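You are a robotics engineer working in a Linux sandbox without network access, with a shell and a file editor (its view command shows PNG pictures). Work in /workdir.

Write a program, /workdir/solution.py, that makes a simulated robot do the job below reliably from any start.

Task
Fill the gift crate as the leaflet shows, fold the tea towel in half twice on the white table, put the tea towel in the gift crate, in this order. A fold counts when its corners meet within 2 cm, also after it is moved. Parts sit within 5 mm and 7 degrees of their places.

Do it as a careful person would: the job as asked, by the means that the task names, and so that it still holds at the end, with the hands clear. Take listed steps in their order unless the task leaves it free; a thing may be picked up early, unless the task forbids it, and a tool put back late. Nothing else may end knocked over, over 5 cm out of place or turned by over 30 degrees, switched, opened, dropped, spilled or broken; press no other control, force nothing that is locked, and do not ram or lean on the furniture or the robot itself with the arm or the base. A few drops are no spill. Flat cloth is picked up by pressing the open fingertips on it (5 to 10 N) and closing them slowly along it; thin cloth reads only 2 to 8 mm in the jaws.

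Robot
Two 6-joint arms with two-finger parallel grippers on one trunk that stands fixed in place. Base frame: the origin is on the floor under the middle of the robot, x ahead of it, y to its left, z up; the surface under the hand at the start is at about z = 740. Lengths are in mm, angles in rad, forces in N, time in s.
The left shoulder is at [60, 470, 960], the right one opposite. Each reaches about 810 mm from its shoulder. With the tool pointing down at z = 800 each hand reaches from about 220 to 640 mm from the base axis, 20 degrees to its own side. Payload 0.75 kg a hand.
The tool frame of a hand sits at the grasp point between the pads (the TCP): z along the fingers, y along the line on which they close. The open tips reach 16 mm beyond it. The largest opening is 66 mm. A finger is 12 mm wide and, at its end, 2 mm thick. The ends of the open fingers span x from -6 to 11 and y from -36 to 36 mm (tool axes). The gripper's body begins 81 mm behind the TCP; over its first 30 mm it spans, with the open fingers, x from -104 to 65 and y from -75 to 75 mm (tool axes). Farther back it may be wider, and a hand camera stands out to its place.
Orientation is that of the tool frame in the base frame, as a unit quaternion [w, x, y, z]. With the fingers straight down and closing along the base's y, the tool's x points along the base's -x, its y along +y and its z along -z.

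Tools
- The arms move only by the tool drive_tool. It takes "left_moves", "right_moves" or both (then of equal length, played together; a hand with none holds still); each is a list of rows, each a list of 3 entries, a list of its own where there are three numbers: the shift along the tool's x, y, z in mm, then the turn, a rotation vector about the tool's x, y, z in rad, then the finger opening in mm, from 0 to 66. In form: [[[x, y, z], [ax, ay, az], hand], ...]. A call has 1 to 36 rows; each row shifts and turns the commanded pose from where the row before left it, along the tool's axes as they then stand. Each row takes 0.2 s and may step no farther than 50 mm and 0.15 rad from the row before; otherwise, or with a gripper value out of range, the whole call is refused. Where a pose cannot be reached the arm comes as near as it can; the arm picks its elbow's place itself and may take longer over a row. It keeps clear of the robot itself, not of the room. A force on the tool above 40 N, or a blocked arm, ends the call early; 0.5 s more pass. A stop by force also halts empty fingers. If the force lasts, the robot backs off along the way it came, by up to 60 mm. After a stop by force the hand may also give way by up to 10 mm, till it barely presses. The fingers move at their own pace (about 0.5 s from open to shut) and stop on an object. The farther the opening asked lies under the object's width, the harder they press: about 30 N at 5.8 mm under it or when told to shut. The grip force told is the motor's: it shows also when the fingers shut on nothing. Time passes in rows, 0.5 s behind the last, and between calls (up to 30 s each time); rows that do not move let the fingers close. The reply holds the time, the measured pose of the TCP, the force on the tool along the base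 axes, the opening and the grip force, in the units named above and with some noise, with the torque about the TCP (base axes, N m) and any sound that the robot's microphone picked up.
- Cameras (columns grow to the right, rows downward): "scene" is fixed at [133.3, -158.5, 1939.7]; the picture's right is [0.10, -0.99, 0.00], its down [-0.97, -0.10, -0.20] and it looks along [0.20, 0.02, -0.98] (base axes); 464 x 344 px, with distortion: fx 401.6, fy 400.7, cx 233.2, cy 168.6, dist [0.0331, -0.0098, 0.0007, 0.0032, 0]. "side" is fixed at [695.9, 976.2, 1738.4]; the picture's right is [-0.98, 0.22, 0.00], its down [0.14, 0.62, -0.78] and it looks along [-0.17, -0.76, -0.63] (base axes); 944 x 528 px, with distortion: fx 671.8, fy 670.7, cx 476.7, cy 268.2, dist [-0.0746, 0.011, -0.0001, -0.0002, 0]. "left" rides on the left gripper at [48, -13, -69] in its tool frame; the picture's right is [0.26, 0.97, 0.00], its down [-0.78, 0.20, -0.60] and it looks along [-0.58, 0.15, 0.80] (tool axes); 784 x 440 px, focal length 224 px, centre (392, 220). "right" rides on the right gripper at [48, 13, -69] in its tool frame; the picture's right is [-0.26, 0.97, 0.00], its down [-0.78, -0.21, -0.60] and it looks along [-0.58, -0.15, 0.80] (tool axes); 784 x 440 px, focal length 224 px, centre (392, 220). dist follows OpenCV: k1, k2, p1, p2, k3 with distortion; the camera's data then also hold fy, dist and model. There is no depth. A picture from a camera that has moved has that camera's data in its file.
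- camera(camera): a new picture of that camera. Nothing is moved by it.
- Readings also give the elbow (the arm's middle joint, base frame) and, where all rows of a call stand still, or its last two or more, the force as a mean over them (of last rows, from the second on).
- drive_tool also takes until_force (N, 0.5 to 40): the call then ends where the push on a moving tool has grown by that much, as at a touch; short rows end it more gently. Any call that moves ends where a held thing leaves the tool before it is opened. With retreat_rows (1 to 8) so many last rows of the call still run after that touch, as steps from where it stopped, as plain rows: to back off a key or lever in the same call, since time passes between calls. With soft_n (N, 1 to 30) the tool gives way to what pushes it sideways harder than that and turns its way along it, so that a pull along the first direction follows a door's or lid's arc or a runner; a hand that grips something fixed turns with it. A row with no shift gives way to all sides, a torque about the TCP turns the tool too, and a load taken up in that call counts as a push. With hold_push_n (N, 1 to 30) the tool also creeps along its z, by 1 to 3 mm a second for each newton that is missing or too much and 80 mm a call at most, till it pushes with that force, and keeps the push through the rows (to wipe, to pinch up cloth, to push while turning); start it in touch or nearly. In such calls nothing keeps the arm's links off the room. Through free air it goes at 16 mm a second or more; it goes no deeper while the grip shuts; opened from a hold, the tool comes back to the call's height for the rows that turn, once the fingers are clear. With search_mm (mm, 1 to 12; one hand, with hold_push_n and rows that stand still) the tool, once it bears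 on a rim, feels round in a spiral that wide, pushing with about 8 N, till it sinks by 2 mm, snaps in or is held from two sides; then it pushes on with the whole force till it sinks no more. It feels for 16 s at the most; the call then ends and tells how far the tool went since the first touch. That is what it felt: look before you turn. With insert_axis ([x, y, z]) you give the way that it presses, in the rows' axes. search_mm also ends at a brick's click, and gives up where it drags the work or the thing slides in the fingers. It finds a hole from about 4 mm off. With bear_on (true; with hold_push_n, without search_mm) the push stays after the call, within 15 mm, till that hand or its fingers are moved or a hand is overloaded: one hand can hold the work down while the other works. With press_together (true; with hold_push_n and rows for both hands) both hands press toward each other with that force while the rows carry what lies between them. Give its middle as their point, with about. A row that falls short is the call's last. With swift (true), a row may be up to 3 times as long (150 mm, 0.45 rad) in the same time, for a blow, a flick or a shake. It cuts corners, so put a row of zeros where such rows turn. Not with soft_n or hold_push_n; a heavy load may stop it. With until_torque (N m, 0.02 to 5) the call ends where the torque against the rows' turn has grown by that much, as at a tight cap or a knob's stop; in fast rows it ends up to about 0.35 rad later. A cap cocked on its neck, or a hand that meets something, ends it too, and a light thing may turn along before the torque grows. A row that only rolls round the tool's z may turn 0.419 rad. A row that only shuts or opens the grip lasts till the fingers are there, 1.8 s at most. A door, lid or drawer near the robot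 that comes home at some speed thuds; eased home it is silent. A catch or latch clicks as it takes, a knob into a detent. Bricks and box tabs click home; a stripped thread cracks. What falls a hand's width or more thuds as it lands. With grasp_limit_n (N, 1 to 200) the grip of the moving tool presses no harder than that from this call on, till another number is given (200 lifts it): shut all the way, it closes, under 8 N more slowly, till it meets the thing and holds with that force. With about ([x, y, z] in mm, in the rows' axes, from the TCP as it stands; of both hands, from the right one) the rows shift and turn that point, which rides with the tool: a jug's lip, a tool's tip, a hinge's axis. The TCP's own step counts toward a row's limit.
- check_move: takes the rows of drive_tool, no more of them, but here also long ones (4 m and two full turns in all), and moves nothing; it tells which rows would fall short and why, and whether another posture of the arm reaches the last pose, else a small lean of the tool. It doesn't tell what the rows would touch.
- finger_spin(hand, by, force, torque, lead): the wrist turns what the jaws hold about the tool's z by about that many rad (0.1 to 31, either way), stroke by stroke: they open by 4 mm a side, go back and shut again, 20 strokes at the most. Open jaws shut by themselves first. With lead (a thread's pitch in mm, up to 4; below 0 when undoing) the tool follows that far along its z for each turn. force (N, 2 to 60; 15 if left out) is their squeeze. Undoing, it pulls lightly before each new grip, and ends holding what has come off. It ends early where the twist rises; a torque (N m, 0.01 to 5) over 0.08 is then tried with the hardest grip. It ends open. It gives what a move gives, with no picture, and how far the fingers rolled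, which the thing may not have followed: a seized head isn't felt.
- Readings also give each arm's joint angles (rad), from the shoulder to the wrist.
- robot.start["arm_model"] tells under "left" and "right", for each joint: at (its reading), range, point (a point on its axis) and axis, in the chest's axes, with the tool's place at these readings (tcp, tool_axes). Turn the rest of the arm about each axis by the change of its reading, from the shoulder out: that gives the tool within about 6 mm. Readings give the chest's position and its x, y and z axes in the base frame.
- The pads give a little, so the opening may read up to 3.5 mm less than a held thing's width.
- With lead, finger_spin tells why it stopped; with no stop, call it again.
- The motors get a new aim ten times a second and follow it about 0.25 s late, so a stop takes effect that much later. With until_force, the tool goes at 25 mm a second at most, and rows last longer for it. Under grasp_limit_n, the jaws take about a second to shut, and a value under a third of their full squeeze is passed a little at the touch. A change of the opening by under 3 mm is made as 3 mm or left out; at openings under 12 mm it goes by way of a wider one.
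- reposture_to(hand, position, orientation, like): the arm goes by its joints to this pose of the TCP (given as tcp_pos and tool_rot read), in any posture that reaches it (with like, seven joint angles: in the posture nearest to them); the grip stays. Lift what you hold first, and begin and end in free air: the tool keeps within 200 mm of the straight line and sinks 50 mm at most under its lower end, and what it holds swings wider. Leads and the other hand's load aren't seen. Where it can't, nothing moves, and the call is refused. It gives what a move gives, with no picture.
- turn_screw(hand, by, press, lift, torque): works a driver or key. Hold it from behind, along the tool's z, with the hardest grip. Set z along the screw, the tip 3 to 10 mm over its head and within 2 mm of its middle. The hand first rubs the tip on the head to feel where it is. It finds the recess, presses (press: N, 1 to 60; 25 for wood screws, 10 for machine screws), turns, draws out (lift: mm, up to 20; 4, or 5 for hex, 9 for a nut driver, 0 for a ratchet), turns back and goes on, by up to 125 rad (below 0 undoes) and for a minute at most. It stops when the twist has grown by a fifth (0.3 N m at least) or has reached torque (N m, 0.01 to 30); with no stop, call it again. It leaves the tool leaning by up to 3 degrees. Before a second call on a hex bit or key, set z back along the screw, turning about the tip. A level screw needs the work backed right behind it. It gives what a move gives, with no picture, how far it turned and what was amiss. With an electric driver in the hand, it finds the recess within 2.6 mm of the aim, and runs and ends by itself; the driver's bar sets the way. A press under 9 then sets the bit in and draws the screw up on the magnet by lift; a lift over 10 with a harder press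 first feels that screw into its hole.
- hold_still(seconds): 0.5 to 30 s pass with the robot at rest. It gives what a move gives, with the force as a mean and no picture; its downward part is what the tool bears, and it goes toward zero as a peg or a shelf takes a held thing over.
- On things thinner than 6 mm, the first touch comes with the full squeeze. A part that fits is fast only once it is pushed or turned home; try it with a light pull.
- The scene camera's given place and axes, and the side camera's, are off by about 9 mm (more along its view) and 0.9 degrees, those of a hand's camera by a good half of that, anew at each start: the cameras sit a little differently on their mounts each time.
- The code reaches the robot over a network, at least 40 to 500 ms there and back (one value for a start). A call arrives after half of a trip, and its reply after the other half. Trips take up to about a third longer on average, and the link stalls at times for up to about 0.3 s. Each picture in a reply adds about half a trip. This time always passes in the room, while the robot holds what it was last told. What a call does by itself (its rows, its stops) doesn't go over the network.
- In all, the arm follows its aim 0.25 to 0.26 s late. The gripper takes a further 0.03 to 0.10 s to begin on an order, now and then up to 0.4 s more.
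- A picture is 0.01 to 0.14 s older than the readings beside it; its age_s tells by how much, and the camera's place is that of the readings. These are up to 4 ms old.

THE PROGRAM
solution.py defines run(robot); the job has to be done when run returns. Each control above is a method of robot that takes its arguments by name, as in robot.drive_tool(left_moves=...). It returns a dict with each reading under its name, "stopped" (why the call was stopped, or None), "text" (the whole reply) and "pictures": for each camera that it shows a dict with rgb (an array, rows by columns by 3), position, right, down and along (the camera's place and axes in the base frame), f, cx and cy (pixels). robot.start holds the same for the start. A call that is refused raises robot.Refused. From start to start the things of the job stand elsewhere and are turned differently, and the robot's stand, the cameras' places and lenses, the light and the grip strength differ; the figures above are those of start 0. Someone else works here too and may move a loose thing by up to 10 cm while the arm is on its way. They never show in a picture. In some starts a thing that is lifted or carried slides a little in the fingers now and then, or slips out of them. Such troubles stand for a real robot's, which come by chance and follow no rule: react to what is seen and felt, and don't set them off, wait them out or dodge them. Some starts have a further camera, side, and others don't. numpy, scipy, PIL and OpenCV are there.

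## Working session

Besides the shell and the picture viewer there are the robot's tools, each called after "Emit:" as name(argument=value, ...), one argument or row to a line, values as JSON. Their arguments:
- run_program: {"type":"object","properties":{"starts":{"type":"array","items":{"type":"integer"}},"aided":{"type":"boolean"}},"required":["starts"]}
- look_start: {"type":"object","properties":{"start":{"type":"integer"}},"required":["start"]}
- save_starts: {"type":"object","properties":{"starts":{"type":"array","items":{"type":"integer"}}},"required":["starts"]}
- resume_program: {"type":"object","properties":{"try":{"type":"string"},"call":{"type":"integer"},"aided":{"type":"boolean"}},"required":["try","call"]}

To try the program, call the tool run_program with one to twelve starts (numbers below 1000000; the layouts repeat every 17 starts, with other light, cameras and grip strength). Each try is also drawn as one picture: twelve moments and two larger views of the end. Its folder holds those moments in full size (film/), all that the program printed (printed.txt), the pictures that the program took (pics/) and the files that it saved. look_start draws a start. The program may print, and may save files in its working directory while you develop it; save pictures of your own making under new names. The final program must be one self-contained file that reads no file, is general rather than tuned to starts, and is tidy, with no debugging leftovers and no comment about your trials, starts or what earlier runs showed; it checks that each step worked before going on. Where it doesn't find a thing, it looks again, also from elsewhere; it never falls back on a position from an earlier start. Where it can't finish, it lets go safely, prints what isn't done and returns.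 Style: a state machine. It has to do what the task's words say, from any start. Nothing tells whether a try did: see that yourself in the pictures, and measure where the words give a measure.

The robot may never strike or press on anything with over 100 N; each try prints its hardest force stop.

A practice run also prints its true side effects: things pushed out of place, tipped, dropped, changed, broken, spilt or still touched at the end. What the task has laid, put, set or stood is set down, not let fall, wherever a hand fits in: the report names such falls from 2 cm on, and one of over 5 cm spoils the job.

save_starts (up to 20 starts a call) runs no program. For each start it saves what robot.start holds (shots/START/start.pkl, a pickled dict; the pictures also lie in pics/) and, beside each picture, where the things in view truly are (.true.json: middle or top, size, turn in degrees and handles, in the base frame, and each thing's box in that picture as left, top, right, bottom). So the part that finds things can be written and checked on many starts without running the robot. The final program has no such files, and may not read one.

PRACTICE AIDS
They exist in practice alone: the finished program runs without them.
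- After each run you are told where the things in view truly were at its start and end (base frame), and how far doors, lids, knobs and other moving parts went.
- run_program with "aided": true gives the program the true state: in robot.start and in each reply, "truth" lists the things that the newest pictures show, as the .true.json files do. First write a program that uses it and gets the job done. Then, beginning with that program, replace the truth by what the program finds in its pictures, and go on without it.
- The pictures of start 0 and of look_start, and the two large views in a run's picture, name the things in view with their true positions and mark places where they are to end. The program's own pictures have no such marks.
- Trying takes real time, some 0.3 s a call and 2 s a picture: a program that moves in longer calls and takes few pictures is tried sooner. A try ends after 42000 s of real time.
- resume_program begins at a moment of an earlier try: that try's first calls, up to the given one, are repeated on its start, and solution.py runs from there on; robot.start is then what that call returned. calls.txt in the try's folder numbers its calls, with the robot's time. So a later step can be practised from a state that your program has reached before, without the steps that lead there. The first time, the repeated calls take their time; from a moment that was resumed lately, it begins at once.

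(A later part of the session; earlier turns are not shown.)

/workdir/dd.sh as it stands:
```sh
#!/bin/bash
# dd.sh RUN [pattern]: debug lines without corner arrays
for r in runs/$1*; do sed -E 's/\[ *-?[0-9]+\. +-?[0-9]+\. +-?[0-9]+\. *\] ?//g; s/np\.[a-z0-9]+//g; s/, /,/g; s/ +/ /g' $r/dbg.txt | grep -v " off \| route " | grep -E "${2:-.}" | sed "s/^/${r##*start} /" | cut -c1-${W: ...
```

```bash
cd /workdir && W=230 ./dd.sh 063 '(FLAT|LIFTED|DROPPED|CLAMPED|clamp [0-9]|SET|LEFT OFF|IRON|CHECK1|CHECK2|STOWED|CYCLE|TROUBLE|REJECT)' | cut -c1-230 | tail -n +221
```

```text
410 [445 580s] DROPPED [66.1,18.4] (299,2,1) (301,2,3) (119,-52,22) (37,11,13) left (2,0,2) right (81,-65,9)
410 [447 586s] CLAMPED [1.6,18.4] (299,2,1) (301,2,3) (119,-52,20) (21,13,37) left (2,0,2) right (97,-67,-17)
410 [451 590s] clamp 139 22.0 -15.62 true ((6.0),(-45.0),(3.0)) ((-92.0),(17.0),(-22.0))
410 [474 617s] SET [-0.17 0.58 0. ] [1.6,4.0] (4,-2,1) (6,-2,2) (-107,-103,3) (-15,14,41) L2 (2,0,1) L3 (-106,-107,2) L4 (-20,15,40) max 154
410 [479 631s] LEFT OFF [13.7,0.0] (3,0,1) (5,0,3) (-106,-103,3) (-4,22,3) L2 (2,0,2) L3 (-104,-109,2) L4 (-9,21,2) max 161
410 [489 651s] IRON B (3,0,1) (5,0,3) (-106,-103,3) (-4,22,3) L2 (2,0,2) L3 (-104,-109,2) L4 (-9,21,2) max 161
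410 [494 658s] IRON C (2,2,1) (4,2,3) (-106,-103,3) (-6,24,3) L2 (2,0,2) L3 (-102,-111,2) L4 (-9,21,2) max 161
410 [502 667s] IRON A (5,-1,1) (7,-1,3) (-105,-104,3) (-4,20,2) L2 (2,0,2) L3 (-105,-109,2) L4 (-10,20,1) max 160
410 [512 684s] CHECK2 0.13 top [ -65. -109.] outline [ -66. -111.] 9 ref [-72. -89.] true (-77,-88,1) (-79,-88,3) (37,12,3) (-69,-108,2) L2 (2,0,2) L3 (-105,-109,2) L4 (-10,20,1) max 160
410 [539 721s] STOWED L2 (1,0,2) L3 (-104,-110,3) L4 (-19,27,0) max 161
410 [539 721s] == CHECK_STOWED
410 [543 725s] CHECK2 0.12 top [ -36. -123.] outline [ -31. -125.] 8 ref [ -86. -448.] true (-59,-96,7) (-60,-96,9) (42,17,10) (-39,-123,7) L2 (1,0,2) L3 (-104,-110,3) L4 (-19,27,0) max 161
410 [543 725s] TROUBLE CHECK_STOWED again [('check_stowed',3126),('again',3339)]
410 [547 733s] CYCLE 2
410 [582 803s] TROUBLE TAKE_DIAGONAL the hands cannot get there [('take_diagonal',2681),('catch',2536),('facing',2519)]
411 [343 411s] CYCLE 1
411 [446 598s] CHECK1 left 0.08 [-0. 2.] [2. 5.] left (-2,-1,2) right (0,0,2)
411 [449 604s] CHECK1 right 0.07 [1. 1.] [-1. 2.] left (-2,-1,2) right (0,0,2)
411 [462 631s] FLAT [65.7,65.7] (296,1,2) (294,3,3) (1,-3,3) (0,-3,1) left (-2,2,1) right (1,0,2)
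411 [475 655s] LIFTED 0.0 [65.7,4.4] (285,7,2) (282,9,3) (71,-24,72) (71,-22,67) left (-2,2,1) right (0,-2,5)
411 [479 661s] DROPPED [65.7,18.5] (285,7,2) (282,9,3) (21,-10,24) (11,-17,5) left (-2,2,1) right (10,7,19)
411 [481 668s] CLAMPED [2.1,18.5] (285,7,2) (282,9,3) (7,-10,40) (-7,-15,13) left (-2,2,1) right (14,5,27)
411 [485 672s] clamp 322 35.79 -22.0 true ((34.0),(-9.0),(5.0)) ((20.0),(-29.0),(-12.0))
411 [513 704s] SET [-1.43 1.53 0. ] [2.1,4.4] (1,2,3) (-1,3,3) (-5,2,24) (1,-27,28) L2 (-2,1,0) L3 (-6,0,21) L4 (2,-29,25) max 39
411 [518 719s] LEFT OFF [14.1,0.0] (1,7,1) (-1,8,2) (-7,17,5) (3,-6,14) L2 (-2,1,1) L3 (-8,9,4) L4 (3,-13,13) max 26
411 [528 740s] IRON B (1,7,1) (0,9,2) (-6,18,4) (0,5,10) L2 (-1,2,1) L3 (-7,10,3) L4 (-1,-2,9) max 14
411 [533 747s] IRON C (-2,9,1) (-3,10,2) (-8,20,4) (-4,8,9) L2 (-1,1,1) L3 (-7,10,3) L4 (-2,-1,8) max 13
411 [541 757s] IRON A (1,7,1) (0,8,2) (-5,16,4) (-1,6,10) L2 (-1,1,1) L3 (-6,9,3) L4 (-2,-1,9) max 12
411 [551 775s] CHECK2 0.1 top [-66. -98.] outline [ -60. -112.] 10 ref [-69. -92.] true (-71,-98,1) (-70,-99,2) (-66,-108,4) (-69,-97,10) L2 (-1,1,1) L3 (-6,9,3) L4 (-2,-1,9) max 12
411 [551 775s] REJECT
411 [562 802s] CHECK2 0.08 top [-74. -97.] outline [ -69. -109.] 9 ref [-105. 53.] true (-74,-94,2) (-72,-96,2) (-70,-104,4) (-72,-94,10) L2 (-2,-1,0) L3 (-10,-3,2) L4 (0,-1,8) max 11
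411 [589 841s] STOWED L2 (-2,-2,1) L3 (-16,-7,2) L4 (-17,-16,9) max 25
411 [589 841s] == CHECK_STOWED
411 [593 846s] CHECK2 0.1 top [ -49. -123.] outline [ -53. -126.] 10 ref [-425. 36.] true (-66,-105,7) (-64,-107,8) (-59,-121,9) (-50,-122,16) L2 (-2,-2,1) L3 (-16,-7,2) L4 (-17,-16,9) max 25
411 [593 846s] TROUBLE CHECK_STOWED again [('check_stowed',3126),('again',3339)]
411 [597 854s] CYCLE 2
411 [730 1097s] CHECK1 left 0.08 [-1. 6.] [-3. 9.] left (3,4,0) right (1,3,5)
411 [733 1103s] CHECK1 right 0.08 [-2. 3.] [-6. 2.] left (3,4,0) right (1,3,5)
411 [746 1130s] FLAT [65.7,65.7] (299,-3,6) (302,-6,6) (8,-2,6) (4,-2,1) left (3,-3,0) right (4,0,5)
411 [759 1149s] LIFTED 0.0 [65.7,4.0] (296,1,6) (298,-2,6) (70,-7,67) (69,-2,60) left (2,-3,0) right (1,-5,7)
411 [763 1156s] DROPPED [65.7,18.1] (295,2,4) (288,1,5) (41,-65,134) (23,11,1) left (-7,0,1) right (15,-77,133)
411 [765 1162s] CLAMPED [1.7,18.1] (295,2,5) (288,1,5) (40,-66,135) (3,8,23) left (-7,0,0) right (34,-75,112)
411 [769 1166s] clamp 350 28.51 -32.0 true ((24.0),(-32.0),(10.0)) ((-69.0),(30.0),(-36.0))
411 [797 1198s] SET [0. 0.24 0. ] [1.7,2.9] (3,2,6) (-5,0,6) (-93,-156,7) (0,-11,36) L2 (-8,-2,0) L3 (-93,-160,1) L4 (-3,-13,30) max 185
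411 [802 1213s] LEFT OFF [13.7,0.0] (-1,5,7) (-9,3,7) (-87,-159,6) (-4,2,16) L2 (-8,-2,0) L3 (-82,-166,-1) L4 (-3,-3,9) max 185
411 [816 1236s] IRON A (-5,4,7) (-12,3,6) (-88,-160,6) (-8,2,11) L2 (-7,-1,-1) L3 (-79,-166,-1) L4 (-3,-2,4) max 183
411 [821 1244s] IRON C (-8,7,6) (-15,5,6) (-88,-160,6) (-11,5,10) L2 (-7,-2,0) L3 (-76,-169,0) L4 (-3,-2,4) max 185
411 [831 1262s] CHECK2 0.07 top [ -68. -101.] outline [ -71. -102.] 3 ref [-81. -91.] true (-74,-99,6) (-67,-99,6) (41,45,6) (-71,-98,10) L2 (-7,-2,0) L3 (-76,-169,0) L4 (-3,-2,4) max 185
411 [842 1288s] CHECK2 0.09 top [ -70. -102.] outline [ -73. -102.] 1 ref [-114. 55.] true (-73,-98,6) (-65,-98,6) (38,49,10) (-68,-97,10) L2 (0,-8,0) L3 (147,-111,4) L4 (1,-5,4) max 184
411 [869 1326s] STOWED L2 (-1,-8,0) L3 (154,-104,8) L4 (3,-7,3) max 186
411 [869 1326s] == CHECK_STOWED
411 [873 1331s] CHECK2 0.12 top [ -60. -100.] outline [ -66. -104.] 2 ref [-394. 29.] true (-68,-101,12) (-60,-102,12) (40,51,20) (-61,-98,15) L2 (-1,-8,0) L3 (154,-104,8) L4 (3,-7,3) max 186
414 [167 221s] == SET_ASIDE
414 [178 240s] TROUBLE PICK it is not where it was [('pick',1832),('take',1818),('close_in',1800)]
414 [376 491s] CYCLE 1
414 [487 690s] CHECK1 left 0.16 [ -4. -11.] [2. 2.] left (-9,-11,-1) right (6,3,1)
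414 [490 697s] CHECK1 right 0.12 [-5. 5.] [-12. 4.] left (-9,-11,-1) right (6,3,1)
414 [503 724s] FLAT [65.7,65.7] (302,-2,3) (290,5,2) (10,-6,3) (6,-2,2) left (-12,7,-1) right (4,-4,1)
414 [516 744s] LIFTED 0.0 [65.7,3.4] (294,2,3) (283,9,3) (77,-14,69) (73,-12,76) left (-11,7,0) right (4,-2,-7)
414 [520 756s] DROPPED [65.7,18.4] (294,2,3) (283,9,3) (27,-2,12) (22,6,2) left (-11,7,0) right (5,-8,10)
414 [522 762s] CLAMPED [2.3,18.4] (293,2,3) (282,10,2) (2,1,17) (1,-2,15) left (-11,8,-1) right (1,3,2)
414 [526 766s] clamp 402 32.0 -27.99 true ((25.0),(-19.0),(10.0)) ((24.0),(-22.0),(10.0))
414 [550 797s] SET [2.1,2.9] (6,-3,2) (-2,4,3) (2,-14,39) (9,-27,37) L2 (-9,6,1) L3 (-2,-11,37) L4 (7,-23,35) max 47
414 [555 812s] LEFT OFF [14.1,0.0] (4,-1,2) (-3,6,3) (10,3,10) (18,-9,13) L2 (-8,6,1) L3 (5,5,8) L4 (15,-6,11) max 27
414 [565 832s] IRON B (3,0,2) (-4,7,3) (9,4,9) (17,-8,12) L2 (-8,6,1) L3 (5,5,7) L4 (15,-6,10) max 27
414 [570 840s] IRON C (2,2,2) (-5,9,3) (7,6,10) (15,-5,13) L2 (-8,5,1) L3 (5,4,8) L4 (14,-5,11) max 26
414 [578 850s] IRON A (10,0,2) (3,7,3) (15,3,10) (23,-6,14) L2 (-8,6,1) L3 (5,4,8) L4 (14,-4,12) max 26
414 [588 868s] CHECK2 0.1 top [-74. -93.] outline [-76. -97.] 8 ref [-58. -95.] true (-67,-95,2) (-60,-103,3) (-73,-99,10) (-80,-89,14) L2 (-8,6,1) L3 (5,4,8) L4 (14,-4,12) max 26
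414 [615 909s] STOWED L2 (-1,1,1) L3 (6,10,8) L4 (3,10,8) max 14
414 [615 909s] == CHECK_STOWED
414 [619 915s] CHECK2 0.09 top [ -60. -106.] outline [ -61. -108.] 5 ref [-205. -470.] true (-55,-96,7) (-54,-97,8) (-65,-101,15) (-63,-103,15) L2 (-1,1,1) L3 (6,10,8) L4 (3,10,8) max 14
414 [619 915s] TROUBLE CHECK_STOWED again [('check_stowed',3126),('again',3339)]
414 [623 924s] CYCLE 2
414 [760 1175s] CHECK1 left 0.09 [-1. 4.] [-1. 8.] left (2,4,4) right (-1,3,1)
414 [763 1181s] CHECK1 right 0.08 [2. 3.] [2. 3.] left (2,4,4) right (-1,3,1)
414 [776 1209s] FLAT [65.9,65.9] (293,7,5) (297,3,10) (3,-2,2) (-1,-4,1) left (5,-4,5) right (4,2,1)
414 [789 1234s] LIFTED 0.0 [65.9,4.0] (283,12,5) (288,7,9) (66,-13,79) (66,-21,52) left (5,-4,4) right (0,8,27)
414 [793 1241s] DROPPED [65.9,17.9] (283,12,6) (281,11,9) (47,-77,143) (26,-4,1) left (-2,-1,3) right (23,-72,142)
414 [795 1247s] CLAMPED [1.7,17.9] (283,12,6) (281,11,9) (47,-78,144) (-3,1,10) left (-2,-1,3) right (52,-77,134)
414 [799 1251s] clamp 570 38.0 -27.0 true ((29.0),(-21.0),(18.0)) ((20.0),(-8.0),(-3.0))
414 [822 1281s] SET [1.5,4.2] (3,7,4) (3,5,9) (-60,-60,14) (-1,-20,47) L2 (0,-2,5) L3 (-56,-73,10) L4 (-1,-28,43) max 92
414 [827 1296s] LEFT OFF [13.7,0.0] (1,9,5) (3,7,9) (-59,-60,16) (14,-7,3) L2 (2,-1,4) L3 (-53,-74,11) L4 (14,-14,-2) max 91
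414 [841 1320s] IRON A (5,8,6) (7,7,10) (-56,-58,15) (20,-7,2) L2 (2,-1,4) L3 (-54,-72,9) L4 (16,-14,-4) max 91
414 [846 1327s] IRON C (3,10,6) (5,8,9) (-57,-57,15) (19,-6,1) L2 (2,-2,3) L3 (-53,-73,9) L4 (17,-15,-5) max 91
414 [856 1346s] CHECK2 0.09 top [-38. -95.] outline [ -62. -110.] 12 ref [-61. -95.] true (-64,-105,6) (-66,-103,9) (-5,-37,15) (-80,-89,1) L2 (2,-2,3) L3 (-53,-73,9) L4 (17,-15,-5) max 91
414 [856 1346s] REJECT
414 [867 1369s] CHECK2 0.11 top [-71. -90.] outline [ -61. -106.] 9 ref [-95. -55.] true (-61,-101,6) (-63,-100,10) (-2,-33,15) (-75,-86,1) L2 (2,0,4) L3 (-15,-89,9) L4 (20,-5,-5) max 92
414 [867 1369s] REJECT
414 [894 1411s] STOWED L2 (8,-1,1) L3 (-20,-77,8) L4 (20,0,0) max 87
414 [894 1411s] == CHECK_STOWED
414 [898 1417s] CHECK2 0.1 top [-91. -75.] outline [-95. -77.] 8 ref [-206. -469.] true (-77,-83,12) (-84,-78,13) (-18,-30,20) (-94,-72,12) L2 (8,-1,1) L3 (-20,-77,8) L4 (20,0,0) max 87
414 [904 1425s] TROUBLE PICK no hand can take it [('pick',1831)]
414 [969 1511s] TROUBLE PICK the fingers missed it [('pick',1832),('take',1818),('close_in',1809)]
414 [1026 1585s] TROUBLE PICK no hand can take it [('pick',1831)]
414 [1079 1657s] TROUBLE PICK it is not where it was [('pick',1832),('take',1818),('close_in',1797)]
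414 [1138 1733s] TROUBLE PICK it is not where it was [('pick',1832),('take',1818),('close_in',1797)]
414 [1202 1817s] TROUBLE PICK it is not where it was [('pick',1832),('take',1818),('close_in',1797)]
414 [1269 1901s] TROUBLE PICK no hand can take it [('pick',1831)]
414 [1330 1980s] TROUBLE PICK no hand can take it [('pick',1831)]
415 [303 466s] CYCLE 1
415 [351 553s] TROUBLE TAKE_DIAGONAL the fingers do not catch it [('take_diagonal',2686)]
415 [358 569s] CYCLE 2
415 [478 797s] CHECK1 left 0.11 [ -1. -10.] [-13. -4.] left (5,-4,2) right (4,4,2)
415 [481 804s] CHECK1 right 0.13 [-5. 5.] [-10. -1.] left (5,-4,2) right (4,4,2)
415 [494 834s] FLAT [65.9,65.9] (299,-22,1) (287,-7,3) (19,-2,3) (7,-8,1) left (-13,15,2) right (12,6,2)
415 [507 856s] LIFTED 0.0 [65.9,2.9] (304,-17,1) (293,-1,1) (71,-16,79) (78,-15,62) left (-11,16,0) right (-7,-1,17)
415 [511 864s] DROPPED [65.9,17.8] (304,-17,1) (293,-1,1) (38,3,42) (36,8,17) left (-11,16,0) right (2,-5,25)
415 [513 870s] CLAMPED [3.4,17.8] (295,-12,1) (283,4,1) (12,9,34) (12,9,31) left (-12,16,0) right (0,0,3)
415 [517 875s] clamp 379 34.0 -35.22 true ((14.0),(-41.0),(3.0)) ((13.0),(-39.0),(5.0))
415 [545 916s] SET [-2.09 4.35 0. ] [3.4,2.9] (7,-18,1) (-1,-1,1) (-11,-11,40) (-6,-20,44) L2 (-11,15,0) L3 (-19,4,39) L4 (-13,-4,43) max 47
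415 [550 933s] LEFT OFF [14.3,0.0] (9,-16,1) (-1,2,1) (-8,5,8) (2,-4,13) L2 (-12,16,0) L3 (-20,18,7) L4 (-9,11,12) max 27
415 [564 959s] IRON A (10,-19,1) (1,1,1) (-4,2,7) (0,-2,12) L2 (-12,18,0) L3 (-18,18,6) L4 (-13,15,11) max 26
415 [569 968s] IRON C (9,-16,1) (0,4,1) (-6,4,6) (-2,3,10) L2 (-12,18,0) L3 (-18,17,5) L4 (-14,17,9) max 25
415 [579 988s] CHECK2 0.1 top [ -67. -106.] outline [ -70. -108.] 5 ref [ -72. -105.] true (-80,-84,1) (-73,-104,1) (-67,-105,6) (-71,-104,10) L2 (-12,18,0) L3 (-18,17,5) L4 (-14,17,9) max 25
415 [590 1017s] CHECK2 0.09 top [ -64. -108.] outline [ -71. -108.] 7 ref [-130. 18.] true (-76,-80,1) (-69,-101,1) (-63,-102,6) (-62,-104,8) L2 (-22,-4,0) L3 (-24,-9,5) L4 (-26,-10,7) max 28
415 [617 1063s] STOWED L2 (-3,-2,1) L3 (0,-1,5) L4 (-17,-5,3) max 17
415 [617 1063s] == CHECK_STOWED
415 [621 1069s] CHECK2 0.11 top [ -49. -114.] outline [ -49. -114.] 4 ref [-526. -4.] true (-54,-93,7) (-51,-95,8) (-53,-92,12) (-47,-109,10) L2 (-3,-2,1) L3 (0,-1,5) L4 (-17,-5,3) max 17
```

```bash
cd /workdir && sed -n 1,520p src/i_towel.py
```

```text
# --------------------------------------------------------------------------
# The tea towel. It is lifted by its corners so that its own weight straightens it.
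# --------------------------------------------------------------------------

TOWEL_WIDTH, TOWEL_LENGTH = 300.0, 420.0
DIAGONAL = math.hypot(TOWEL_WIDTH, TOWEL_LENGTH)
NIP = vec(8, 0, 16.5)  # where the fingertips hold cloth, in the tool frame
AJAR = 36.0  # the usual opening before a pinch
CLOTH = 1.1  # the least opening that cloth gives
STRIPE = 18.0  # the width of the red and the white stripes that make the towel's checks

Corner = collections.namedtuple("Corner", "tip inward blunt", defaults=[0.0])
# The fingers meet at `point`. One of them may stand there from the start, while the other begins
# in the direction `away` from it, and `drop` lower: on the bare table, to push several layers up.
Pinch = collections.namedtuple("Pinch", "point yaws opening away drop thickest", defaults=[vec(0, 0, 0), 0.0, OPEN])
# Pinches of the left and the right hand, given along the two edges of a corner.
FLAT_PINCHES = Pinch(vec(21, 45, 0), [0], AJAR, -EY), Pinch(vec(45, 21, 0), [math.pi / 2], AJAR, -EX)
# Pinches of two layers by the right hand, beside the loose corners and at the fold.
PEEL_PINCH = Pinch(vec(42, 40, 0), [math.pi], 52, -EY, 1.6, 6.5)
SPINE_PINCH = Pinch(vec(40, 30, 0), [math.pi / 2], 52, -EX, 1.6, 6.5)
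FOURFOLD_BITE = 48.0
COMPARTMENT = vec(0, (Crate.SLOT - 3 - Crate.INNER) / 2, 0)  # the middle of the towel's place in the crate
SIDEWAYS = np.array([[-1.0, 0, 0], [0, 0, -1], [0, -1, 0]])  # a hand that points to the right, one finger above the other
CLAMP = vec(26, -24, 0)  # where such a hand takes a left corner by its faces
RESTARTS = 1  # how often the folding is begun anew because the corners do not meet


def tips(arm):
    return apply(arm.pose, NIP)


def tips_at(point, R):
    return pose(point - R @ NIP, R)


def opened(T, pinch, opening):
    """The pose of a hand at an opening, if its fingers meet at T."""
    away, point = np.sign(T[:3, 1] @ pinch.away) * T[:3, 1], apply(T, NIP)
    roll = rot(pinch.drop / max(opening, 18) * np.cross(UP, away))
    return tips_at(point + roll @ away * max(opening, 4) / 2, roll @ T[:3, :3])


def slanted(T, away):
    """The pose from which a corner that dangles from the fingers comes down on T pointing `away`."""
    return tips_at(apply(T, NIP) + 7 * away + 8 * UP, rot(0.5 * np.cross(away, UP)) @ T[:3, :3])


def push(arm, T, force, slide):
    """How far beyond T to send a soft arm, so that it presses straight down while it slides.

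    It is softer the farther it reaches, and digs in when it slides outward.
    """
    back = at_height(arm.shoulder - T[:3, 3], 0)
    depth = force * (norm(back) / 480) ** 2 * (1 + 0.5 * unit(back) @ slide / max(norm(slide), 1))
    return max(depth, 3) * (0.57 * unit(back) - UP)


def widened(pinch, extra):
    return pinch._replace(point=pinch.point + extra * (vec(1, 1, 0) - pinch.away), opening=pinch.opening + extra)


def at_corner(corner, pinch):
    yaw = heading(corner.inward) - math.pi / 4
    return pinch._replace(point=apply(level(corner.tip, yaw), pinch.point), yaws=np.add(pinch.yaws, yaw),
                          away=rot(yaw * UP) @ pinch.away)


def crossing(lines):
    """The point nearest to some lines, each given by two points, and how far the farthest passes from it."""
    across = [np.eye(3) - np.outer(unit(b - a), unit(b - a)) for a, b in lines]
    point = np.linalg.lstsq(sum(across), sum(M @ a for M, (a, _) in zip(across, lines)), rcond=None)[0]
    return point, max(norm(M @ (point - a)) for M, (a, _) in zip(across, lines))


def corner_of(points, outward):
    """The corner of a patch that lies farthest in a direction: the tightest right angle around it."""
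    tip = points[(points @ outward).argmax()]
    close = points[np.linalg.norm(points - tip, axis=1) < 60] - tip
    wedges = []
    for angle in heading(-close.mean(0)) + np.linspace(-0.5, 0.5, 41):
        normals = np.array([toward(angle - math.pi / 4), toward(angle + math.pi / 4)])
        apex = (close @ normals.T).max(0) @ normals
        wedges.append((norm(apex) + 5 * norm(toward(angle) + unit(close.mean(0))), apex, -toward(angle)))
    _, apex, inward = cheapest(wedges)
    return Corner(at_height(tip + apex * min(1, 6 / (norm(apex) + 1e-6)), TABLE), inward, norm(apex))


def checked_corner(view, corner, stripes, height, reach):
    """(doubt, corner) for the place within reach of a corner where the top layer's checks look as they do at a corner.

    The red `stripes` begin so far along the corner's right and left edge.
    """
    redness = 1 - np.exp(view.shades[..., 1] - view.shades[..., 0])
    checks = np.add.outer(*[np.float32((np.arange(44) + 0.5 - begin) % (2 * STRIPE) < STRIPE) for begin in stripes])
    plan, options = floor_plan((0.5 - reach,) * 2, (reach + 44,) * 2, 1.0, height), []
    for turn in np.linspace(-0.24, 0.24, 13):
        frame = level(corner.tip, heading(corner.inward) - math.pi / 4 + turn)
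        scores = cv2.matchTemplate(np.nan_to_num(view.read(redness, apply(frame, plan)), nan=0.35),
                                   cv2.GaussianBlur(checks, (0, 0), 1), cv2.TM_CCOEFF_NORMED)
        x, y = np.unravel_index(scores.argmax(), scores.shape)
        options.append((1 - scores.max(), corner._replace(tip=apply(frame, (x - reach, y - reach, 0)))))
    return cheapest(options)


def end_stripes(begins):
    """Where the red stripes begin at the left and the right corner of an end, given that across and along the towel on the left."""
    return begins, (begins[1], begins[0] + STRIPE)


def squared(left, right):
    """The two corners of an edge, each pointing as that edge demands."""
    along = unit(left.tip - right.tip)
    across = np.cross(along, UP) * np.sign(left.inward[0] + right.inward[0])
    return [corner._replace(inward=unit(across - side * along)) for corner, side in ((left, 1), (right, -1))]


def edge(middle, width, facing=1):
    """The left and right corner of an edge that faces the robot, or with `facing` -1 away from it."""
    return [Corner(middle + side * width / 2 * EY, unit((facing, -side, 0))) for side in (1, -1)]


def lie_flat(corners):
    """Whether the corners of a short edge are sharp and as far apart as they should be."""
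    return abs(norm(corners[0].tip - corners[1].tip) - TOWEL_WIDTH) < 22 and max(corner.blunt for corner in corners) < 19


def glide(paths, goals, step):
    """Extend paths in step with each other: the fingertips go straight while the wrists turn evenly."""
    rows = math.ceil(max(norm(gap(path.end, goals[path.arm]) * (1, 1, 1, 150, 150, 150)) for path in paths) / step + 0.01)
    return [path.glide(goals[path.arm], NIP, rows) for path in paths]


class Hands:
    """The two hands as they deal with cloth."""

    def __init__(self, bench):
        self.bench = bench
        self.left, self.right = bench.arms
        self.yaws = {}  # for each hand that holds the towel, how it is turned

    def obstacles(self):
        return [(ROOM, pose(-20 * UP)), (STAND, pose())] + self.bench.things()

    def hold_poses(self, arm, point, yaw, before, steady=None):
        """(cost, pose) for the ways to hold the fingertips at a point, if need be with a `steady` lean."""
        way = heading(point - arm.shoulder)
        for lean, to, turn in itertools.product(np.arange(0, 1.45, 0.12), (way, way - 0.5, way + 0.5, yaw), (0, -0.4, 0.4)):
            T = tips_at(point, downward(yaw + turn, lean, to))
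            tilt = abs(lean - 0.35) if steady is None else 8 * norm(T[:3, 2] - downward(yaw, steady)[:, 2])
            yield arm.strain(T) + tilt + 5 * abs(turn) + 2 * norm(gap(before, T)[3:]), T

    def pinch_poses(self, arm, pinch):
        """(cost, pose) for the ways to have the fingertips meet on the table, best at one of the pinch's yaws."""
        layers = max(pinch.drop, 0)
        for yaw, turn, lean in itertools.product(pinch.yaws, np.arange(-3, 4) * 0.2, np.arange(-0.36, 1, 0.12)):
            T = tips_at(pinch.point + (2 + layers / 2 + max(3 * lean, -9 * lean)) * UP, downward(yaw + turn, lean))
            above = shifted(opened(T, pinch, pinch.opening), 50 * UP)
            yield arm.strain(T) + arm.strain(above) / 3 + abs(lean - 0.4) + (layers + 3 * (lean < 0.1)) * abs(lean - 0.12) + 8 * turn ** 2, T

    def wedged(self, frame, point, opening=0.0, roll=0.0):
        """The pose of a hand that points into a frame from the left, as flat as it can, with its lower fingertip at a point."""
        for pitch in np.arange(0.3, 1, 0.015):
            R = frame[:3, :3] @ rot(pitch * EX) @ SIDEWAYS @ rot(-roll * UP)
            T = pose(apply(frame, point) - R @ (TIP - np.sign(R[2, 1]) * opening / 2 * EY), R)
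            if apply(T, PALM)[:, 2].min() > TABLE + 9 and clearance(hand(opening), T, self.bench.things(), 16) > 15:
                dbg('  wedged', np.round(point), round(pitch, 2), self.left.strain(T))  # DEV
                return T
        raise Trouble("the hand cannot get there")

    def choose(self, offers, before=None, opening=AJAR):
        """One pose from each arm's offers: the cheapest that keep clear of the room and of the other hand.

        The hands also keep clear of each other on their way from the poses `before`.
        """
        shape = hand(opening)
        obstacles = self.obstacles() + [(shape, shifted(arm.pose, -sink * UP))
                                        for arm in self.bench.arms if arm not in offers for sink in (0, 30, 60)]
        ranked = [sorted((option for option in offer if option[0] < math.inf), key=lambda option: option[0])
                  for offer in offers.values()]
        clear = [itertools.islice((option for option in options if clearance(shape, option[1], obstacles, 13) > 12), 40)
                 for options in ranked]

        def apart(poses, share=0.0):
            first, *others = [nudged(T, share * gap(T, earlier)) for T, earlier in zip(poses, before or poses)]
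            return clearance(shape, first, [(shape, T) for T in others])
        for choice in sorted(itertools.product(*clear), key=lambda choice: sum(cost for cost, _ in choice)):
            poses = [T for _, T in choice]
            if apart(poses) > 24 and min(apart(poses, 0.35), apart(poses, 0.65)) > 12:
                return dict(zip(offers, poses))
        raise Trouble("the hands cannot get there")

    def play(self, *paths):
        """Cloth that shifts in the fingers may stop a call, so go on for as long as they still feel it."""
        for _ in range(8):
            stopped = self.bench.run(*paths)
            if any(arm.width < CLOTH for arm in self.yaws):
                raise Trouble("it has left the fingers")
            if not stopped:
                return
            if "left the tool" not in stopped:
                break
        raise Trouble(stopped)

    def draw(self, *stops, step=28.0, rest=0, steady=None):
        """Take the hands that hold the towel through stops, each a point for every such hand, the left first."""
        paths = [Path(arm) for arm in self.bench.arms if arm in self.yaws]
        for points in stops:
            begins = [apply(path.end, NIP) for path in paths]
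            turns = [wrap(self.yaws[path.arm] + path.arm.outward * 0.7) - wrap(tool_yaw(path.end) + path.arm.outward * 0.7)
                     for path in paths]
            legs = math.ceil(max(*map(norm, np.subtract(points, begins) / 150), *map(abs, turns)) + 0.01)
            for left in np.linspace(1, 0, legs + 1)[1:]:
                offers = {path.arm: self.hold_poses(path.arm, point + left * (begin - point),
                                                    self.yaws[path.arm] - left * turn, path.end, steady)
                          for path, point, begin, turn in zip(paths, points, begins, turns)}
                glide(paths, self.choose(offers, [path.end for path in paths]), step)
        self.play(*(path.wait(rest) for path in paths))
        dbg('  drew', [path.arm.width for path in paths], *[tips(path.arm).round() for path in paths], '|', *own())  # DEV

    def aim(self, pinches):
        """For each arm, the pose at which its fingers meet in a pinch."""
        goals = self.choose({arm: self.pinch_poses(arm, pinch) for arm, pinch in pinches.items()})
        dbg('  aim', *[(arm.side, apply(T, NIP).round(), round(tool_yaw(T) / DEG), round(math.acos(-T[2, 2]) / DEG)) for arm, T in goals.items()])  # DEV
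        return goals

    def hover(self, poses, height=20.0, step=16.0):
        self.play(*glide([Path(arm) for arm in poses], {arm: shifted(T, height * UP) for arm, T in poses.items()}, step))

    def pressing(self, steps, force, approaches=None):
        """Come close to the cloth. Gives paths that press the fingertips on it and go through (pose, opening) steps."""
        self.hover({arm: stops[0][0] for arm, stops in steps.items()} | (approaches or {}))
        self.bench.settle(*steps, tries=1)
        paths = []
        for arm, stops in steps.items():
            poses = [T for T, _ in stops]
            pushes = [push(arm, T, force, slide) for T, slide in zip(poses, np.gradient([apply(T, NIP) for T in poses], axis=0))]
            paths.append(Path(arm).line(poses[0], 5).by(pushes[0], 5))
            for i, (T, opening) in enumerate(stops[1:], 1):
                paths[-1].open(opening).add(shifted(T, pushes[i] - i / len(stops) * UP))
        return paths

    def pinch(self, pinches, force=9.0, lift=30 * UP):
        """Pinch the cloth up. The hands that catch it are noted in `yaws`."""
        goals = self.aim(pinches)
        steps = {}
        for arm, pinch in pinches.items():
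            lead = -3 * (pinch.drop > 0) * pinch.away  # the bare table holds the outer finger back
            steps[arm] = [(shifted(opened(goals[arm], pinch, opening), lead * (1 - opening / pinch.opening)), opening)
                          for opening in (*np.arange(pinch.opening, 13, -4), 0)]
        for arm, ((T, opening), *_) in reversed(steps.items()):
            self.bench.go(arm, shifted(T, 55 * UP), opening)
        paths = self.pressing(steps, force)
        with contextlib.suppress(Trouble):  # thick cloth may push back too hard
            self.play(*paths)
        dbg('  pressed', *[(arm.width, arm.grasp, (tips(arm) - apply(T, NIP)).round(), round(arm.force[2])) for arm, T in goals.items()], *own())  # DEV
        # Fingers that the table has held back shut fully only on a new order.
        self.play(*(Path(arm).open(0).line(T, 10).open(4).wait(1).open(0).wait(1) for arm, T in goals.items()))
        for roll in (0.3, -0.3, 0.45):  # a crease that stands across the jaws props them open until it is tipped over
            propped = {arm: T for arm, T in goals.items() if arm.width > pinches[arm].thickest}
            if propped: [self.bench.look(arm) for arm in propped]; dbg('  propped', roll, [arm.width for arm in goals])  # DEV
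            self.play(*(Path(arm).open(arm.width + 10).wait(1).line(tips_at(apply(T, NIP) + UP, T[:3, :3] @ rot(roll * EX)), 20)
< truncated lines 264-267 >
...width for arm in goals], *own())  # DEV

    def unpinch(self, pinches, dangling=False):
        """Set the cloth down and open the fingers: the inner one holds it, the outer one brushes the pinch flat."""
        goals = {arm: shifted(T, UP) for arm, T in self.aim(pinches).items()}
        approaches = {arm: slanted(T, pinches[arm].away) for arm, T in goals.items() if dangling}
        paths = self.pressing({arm: [(opened(goals[arm], pinch._replace(drop=-1), opening), opening)
                                     for opening in (0, *np.arange(14, pinch.opening + 4, 5))]
                               for arm, pinch in pinches.items()}, 3.0,
                              {arm: T for arm, T in approaches.items() if arm.strain(shifted(T, 20 * UP)) < math.inf})
        self.yaws = {}
        self.play(*paths)
        [self.bench.look(arm) for arm in goals]; dbg('  opened', *[g6(gap(arm.goal, arm.pose)) for arm in goals], *own(), gaps())  # DEV
        self.play(*(Path(arm).by(24 * UP, 8).by(-50 * arm.goal[:3, 2], 25) for arm in goals))
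        [self.bench.look(arm) for arm in goals]  # DEV

    def release(self, *arms):
        self.yaws = {arm: yaw for arm, yaw in self.yaws.items() if arm not in arms}
        away = {arm: unit(UP - 2 * arm.goal[:3, 2]) for arm in arms}
        self.play(*(Path(arm).open(AJAR).wait(1).by(24 * away[arm], 8).by(45 * away[arm], 25) for arm in arms))

    def pat(self, walks):
        """Chase the slack out of the cloth: each hand presses its shut fingertips on some points in turn."""
        paths = []
        for arm, points in walks.items():
            axis = np.cross(unit(at_height(points[0] - arm.shoulder, 0)), UP)
            R = min((rot(lean * axis) @ arm.goal[:3, :3] for lean in np.arange(0, 0.7, 0.1)),
                    key=lambda R: sum(arm.strain(tips_at(point + z * UP, R)) == math.inf for point in points for z in (0, 60)))
            poses = [tips_at(point + 4 * UP, R) for point in points]
            paths.append(Path(arm).open(0).wait(2).line(pose(at_height(poses[0][:3, 3], arm.goal[2, 3]), R), 25))
            paths[-1].line(shifted(poses[0], 10 * UP), rows=4)
            for T in poses:
                paths[-1].add(shifted(T, 10 * UP)).add(shifted(T, push(arm, T, 4, 0 * UP))).wait(1).add(shifted(T, 12 * UP))
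        self.play(*(path.by(45 * UP, 15) for path in paths))
        [self.bench.look(arm) for arm in walks]; dbg('  patted', *[arm.width for arm in walks], *own(), stack())  # DEV

    def shove(self, places, spots):
        """Slide the flat towel through some places, with each hand's fingertips pressed on a spot of it."""
        track = places[:1]
        for place in places[1:]:
            begin, way = track[-1], gap(track[-1], place)
            rows = math.ceil(norm(way * (1, 1, 1, 0, 0, 130)) / 11)
            track += [nudged(begin, way * (i + 1) / rows) for i in range(rows)]

        def touching(arm, place, spot, yaw):
            point = apply(place, spot)
            reach = at_height(point - arm.shoulder, 0)
            lean = (0.12 + 0.75 * ramp(norm(reach), 470, 730)) * unit(reach) - 0.3 * ramp(point[0], 310, 240) * EX
            return tips_at(point, downward(heading(place[:3, 0]) + yaw, norm(lean), heading(lean)))

        def tours(arm, spot):
            for yaw in np.arange(16) * math.pi / 8:
                poses = [touching(arm, place, spot, yaw) for place in track]
                strain = max(map(arm.strain, poses))
                if strain < math.inf and all(clearance(hand(0), T, self.obstacles()) > 14 for T in poses):
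                    yield strain, poses
        for (_, left), (_, right) in sorted(itertools.product(*map(tours, self.bench.arms, spots)),
                                            key=lambda pair: pair[0][0] + pair[1][0]):
            if all(clearance(hand(0), A, [(hand(0), B)]) > 24 for A, B in zip(left, right)):
                break
        else:
            raise Trouble("the hands cannot get there")
        steps = {self.left: [(T, 0) for T in left], self.right: [(T, 0) for T in right]}
        dbg('  shove', *[max(arm.strain(T) for T, _ in steps[arm]) for arm in steps], min(clearance(hand(0), A, [(hand(0), B)], 60) for (A, _), (B, _) in zip(*steps.values())))  # DEV
        for arm, stops in steps.items():
            self.bench.go(arm, shifted(stops[0][0], 55 * UP), 0)
        self.play(*(path.line(steps[path.arm][-1][0], 10).by(50 * UP, 12) for path in self.pressing(steps, 4.0)))
        dbg('SHOVED', *own(), stack())  # DEV

    def stretch(self, most):
        """Move the hands apart until the cloth holds them back, or are `most` apart. Gives the length between them."""
        def apart(poses):
            return apply(poses[0], NIP) - apply(poses[1], NIP)
        lags = []
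        while True:
            told = apart([arm.goal for arm in self.bench.arms])
            span = norm(apart([arm.pose for arm in self.bench.arms]))
            lags.append(norm(told) - span)
            if norm(told) > most - 5 or lags[-1] > min(lags) + 10:
                dbg('  stretch', span, np.round(lags), self.left.force, self.right.force, *own())  # DEV
                return span
            more = min(22, most - norm(told)) / 2
            self.play(*(Path(arm).by(arm.outward * more * unit(told)) for arm in self.bench.arms))

    def facing(self, arm, point, distance, aside, lean):
        """A pose with the fingertips some way before a point in the air, about `aside` from the arm's own way."""
        offers = []
        for turn, more in itertools.product((0, -0.2, 0.2, -0.4, 0.4), (0, -0.15, 0.15, -0.3, 0.3)):
            way = heading(point - arm.shoulder) - arm.outward * aside + turn
            T = tips_at(point - distance * toward(way), downward(way, lean + more))
            offers.append((arm.strain(T) + 5 * abs(turn) + 5 * abs(more), T))
        return self.choose({arm: offers})[arm]

    def lowest_in(self, arm, guess):
        """The eye of a hand's camera, and the point beside a guess in whose line the towel's lowest corner hangs, or None."""
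        view = self.bench.look(arm)
        rows, columns = np.nonzero(self.bench.towel_pixels(view))
        points = view.on_plane(np.c_[columns, rows], guess, at_height(guess - view.eye, 0))
        points = points[np.linalg.norm((points - guess)[:, :2], axis=1) < 150]
        if len(points) < 100:
            return None
        return view.eye, points[np.linalg.norm(points - points[points[:, 2].argmin()], axis=1) < 32].mean(0)

    def catch(self, holder, taker):
        """Take the lowest corner of the hanging towel, found from three sides. Tells whether that worked; None if it is too high."""
        bench, sights = self.bench, []
        point = at_height(tips(holder), TABLE + 170)
        for distance, rise, aside, lean in ((170, -20, 0, 0.8), (120, -50, -0.55, 0.8), (120, -50, 0.55, 0.8), (60, -8, 0.55, 1.2)):
            bench.go(taker, self.facing(taker, point + rise * UP, distance, aside, lean), OPEN)
            sights.append(self.lowest_in(taker, point))
            if sights[-1] is None:
                return None if len(sights) == 1 else False
            point, miss = crossing(sights[-3:]) if len(sights) > 1 else (sights[0][1], 0)
            if norm((point - tips(holder))[:2]) > 150 or point[2] < TABLE + 60:
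                return False
            if len(sights) == 1 and point[2] > TABLE + 260:
                return None
        dbg('  lowest', point.round(), miss, 'true', (min(own(), key=lambda c: c[2]) - point).round())  # DEV
        T = backed(tips_at(point, taker.goal[:3, :3]), -12)
        if miss > 15 or taker.strain(T) == math.inf:
            return False
        self.play(Path(taker).line(T, 15))
        bench.settle(taker, within=3, tries=1)
        self.play(Path(taker).open(0).wait(1))
        bench.look(taker); dbg('  caught', taker.width, *own())  # DEV
        if taker.width < CLOTH:
            self.play(Path(taker).open(OPEN).line(backed(T, 80), 30))
            return False
        self.yaws[taker] = tool_yaw(T)
        return True


class Folder(Hands):
    def __init__(self, bench):
        super().__init__(bench)
        self.site = None  # the middle of the line on which the corners are to lie, along the table's near edge
        self.swaps = self.flips = self.hangs = 0  # how often it has changed hands, changed ends and been hung up again
        self.peels = self.refolds = 0  # how often the folded towel's corners have been lifted, and the first fold undone
        self.span = None  # the length of cloth between the hands
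        self.corners = None  # the two near corners of the towel where it lies, the left first
        self.pinches = {}  # for each hand that has pinched a flat corner, how
        self.stripes = None  # where the red stripes begin at the corner that the left hand has pinched
        self.clamped = None  # where the left hand's fingertips hold the two loose corners, seen from those
        self.place = None  # the pose of the folded towel's middle, with x pointing from its corners to the last fold
        self.leading = None  # the way from there to the edge that is held
        self.restarts, self.uneven, self.stowed = 0, False, False

    def abreast(self, x, y, height, apart=None):
        return [self.site + (x, y + side * (apart or self.span) / 2, height) for side in (1, -1)]

    def farthest(self, x, y):
        """How far, up to x, both hands can go beyond the site."""
        x = min(x, 580 - self.site[0])
        while max(norm((point - arm.shoulder)[:2]) for arm, point in zip(self.bench.arms, self.abreast(x, y, 0))) > 700:
            x -= 10
        return x

    def patch(self, view):
        points = self.bench.towel_points(view)
        if len(points) < 300:
            raise Trouble("the towel is not to be seen")
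        return points

    def corner_in(self, view, expected, reach=110.0, height=2.0):
        """The corner that a view shows near an expected one, and whether all around its tip is in sight."""
        points = self.bench.towel_points(view, near(pose(expected.tip), reach + 12), 1.0, TABLE + height)
        if len(points) < 300:
            return expected, False
        found = corner_of(points, -expected.inward)
        around = found.tip + [6 * toward(angle) for angle in range(6)]
        clear = view.shows(around).all() and abs(found.tip - expected.tip).max() < reach
        blur = 1.3 * norm(found.tip - view.eye) / view.focal[0]
        found = found._replace(tip=found.tip + blur * found.inward)
        dbg('  corner', view.arm and view.arm.side, clear, found.tip[:2].round(), round(heading(found.inward) / DEG), round(found.blunt), 'true', (min(own(), key=lambda c: norm(c - found.tip)) - found.tip).round())  # DEV
        return found, clear

    def view_corner(self, arm, corner, reach=110.0):
        """Look closely for the corner that is expected to lie like this one. Gives the view and the corner."""
        seen = corner
        for distance in (200, 300, 220):
            view = self.bench.peek(arm, seen.tip, distance, lean=0.2)
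            seen, clear = self.corner_in(view, Corner(seen.tip, corner.inward), reach)
            if clear:
                return view, seen
        raise Trouble("a corner is not to be seen")

    def find_corner(self, arm, corner, reach=110.0):
        return self.view_corner(arm, corner, reach)[1]

    def look_down(self, arm, corner):
        self.bench.go(arm, overhead(arm, corner.tip + 40 * corner.inward, 200), OPEN)
        return self.bench.look(arm)

    def choose_site(self):
        """Choose where to fold. Gives how far the crate has to go to the right for that."""
        bench = self.bench
        x, crate = bench.edges[0] + 40, apply(bench.crate, CRATE.points)[:, 1].max()
        others = np.vstack([apply(bench.fixtures[model], model.points) for model in (HOLDER, BLOCK)])[:, :2]

        def cost(y):
            room = np.linalg.norm(others - (x + 130, y), axis=1).min()
            return abs(y) / 100 + 2 * ramp(room, 245, 195) ** 2 + 20 * ramp(room, 200, 100) + (crate > y - 215)
        y = min(range(-110, 90, 10), key=cost)
        self.site = vec(x, y, TABLE)
        dbg('site', self.site, np.linalg.norm(others - (x + 130, y), axis=1).min(), crate)  # DEV
        return crate - (y - 235) if crate > y - 215 else 0

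    def lift_towel(self):
        """Take the heap by the part that sticks out most."""
        bench = self.bench
        bench.park()
        middle = self.patch(bench.look()).mean(0)
        arm = self.left if middle[1] > 0 else self.right
        self.swaps, self.flips, self.hangs, self.refolds, self.pinches = 0, 0, 0, 0, {}
        for attempt in range(4):
            points = self.patch(bench.peek(arm, middle - 30 * EX, 330, lean=0.05))
            middle = points.mean(0)
            bench.heap = []
            if abs(apply(inv(bench.crate), middle)[:2]).max() < Crate.INNER:
                self.unstow(arm, middle, attempt)
                if self.yaws:
                    return State.RESCUE_TOWEL
            else:
                room = at_floor(bench.free_space(bench.things()), points)
                end = points[np.argmax(np.linalg.norm(points - middle, axis=1) + 3 * np.minimum(room, 25)
                                       - 0.3 * np.linalg.norm(points - arm.shoulder, axis=1))]
                inward = unit(points[np.linalg.norm(points - end, axis=1) < 50].mean(0) - end)
                self.pinch({arm: Pinch(at_height(end, TABLE) + (26 + 8 * attempt) * inward, range(6), 40 + 8 * attempt)},
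                           4 + 2 * attempt)
                if self.yaws:
                    self.draw([at_height(middle, TABLE + 220)], step=35)
                    return State.TAKE_DIAGONAL
        raise Trouble("the fingers do not catch it")

    def unstow(self, arm, middle, attempt):
        """Lift the towel straight out of the crate."""
        bench = self.bench
        for part in bench.parts:
            part.checked = False
        middle = (middle + apply(bench.crate, COMPARTMENT)) / 2
        self.pinch({arm: Pinch(at_height(middle, TABLE + Crate.FLOOR + 4), range(6), 44 + 6 * attempt)}, 6 + 2 * attempt)
        if self.yaws:
            self.draw([at_height(middle, TABLE + 340)], [vec(380, middle[1] + 70, TABLE + 520)], step=16)

    def take_diagonal(self):
        """Let the towel hang from one hand and take its lowest corner with the other, until they hold a diagonal."""
        bench = self.bench
        (holder,) = self.yaws
        taker, x, y = bench.other(holder), 360 - self.site[0], 50 - self.site[1]
        height, self.swaps = DIAGONAL + 80, self.swaps + 1
        for yaw in (1, 2.3, -0.3, 1.7, 0.4, 1) * (self.swaps < 6):
            self.yaws[holder] = -holder.outward * yaw
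            self.draw([self.site + (x, y, height)], step=35, rest=3)
            caught = self.catch(holder, taker)
```

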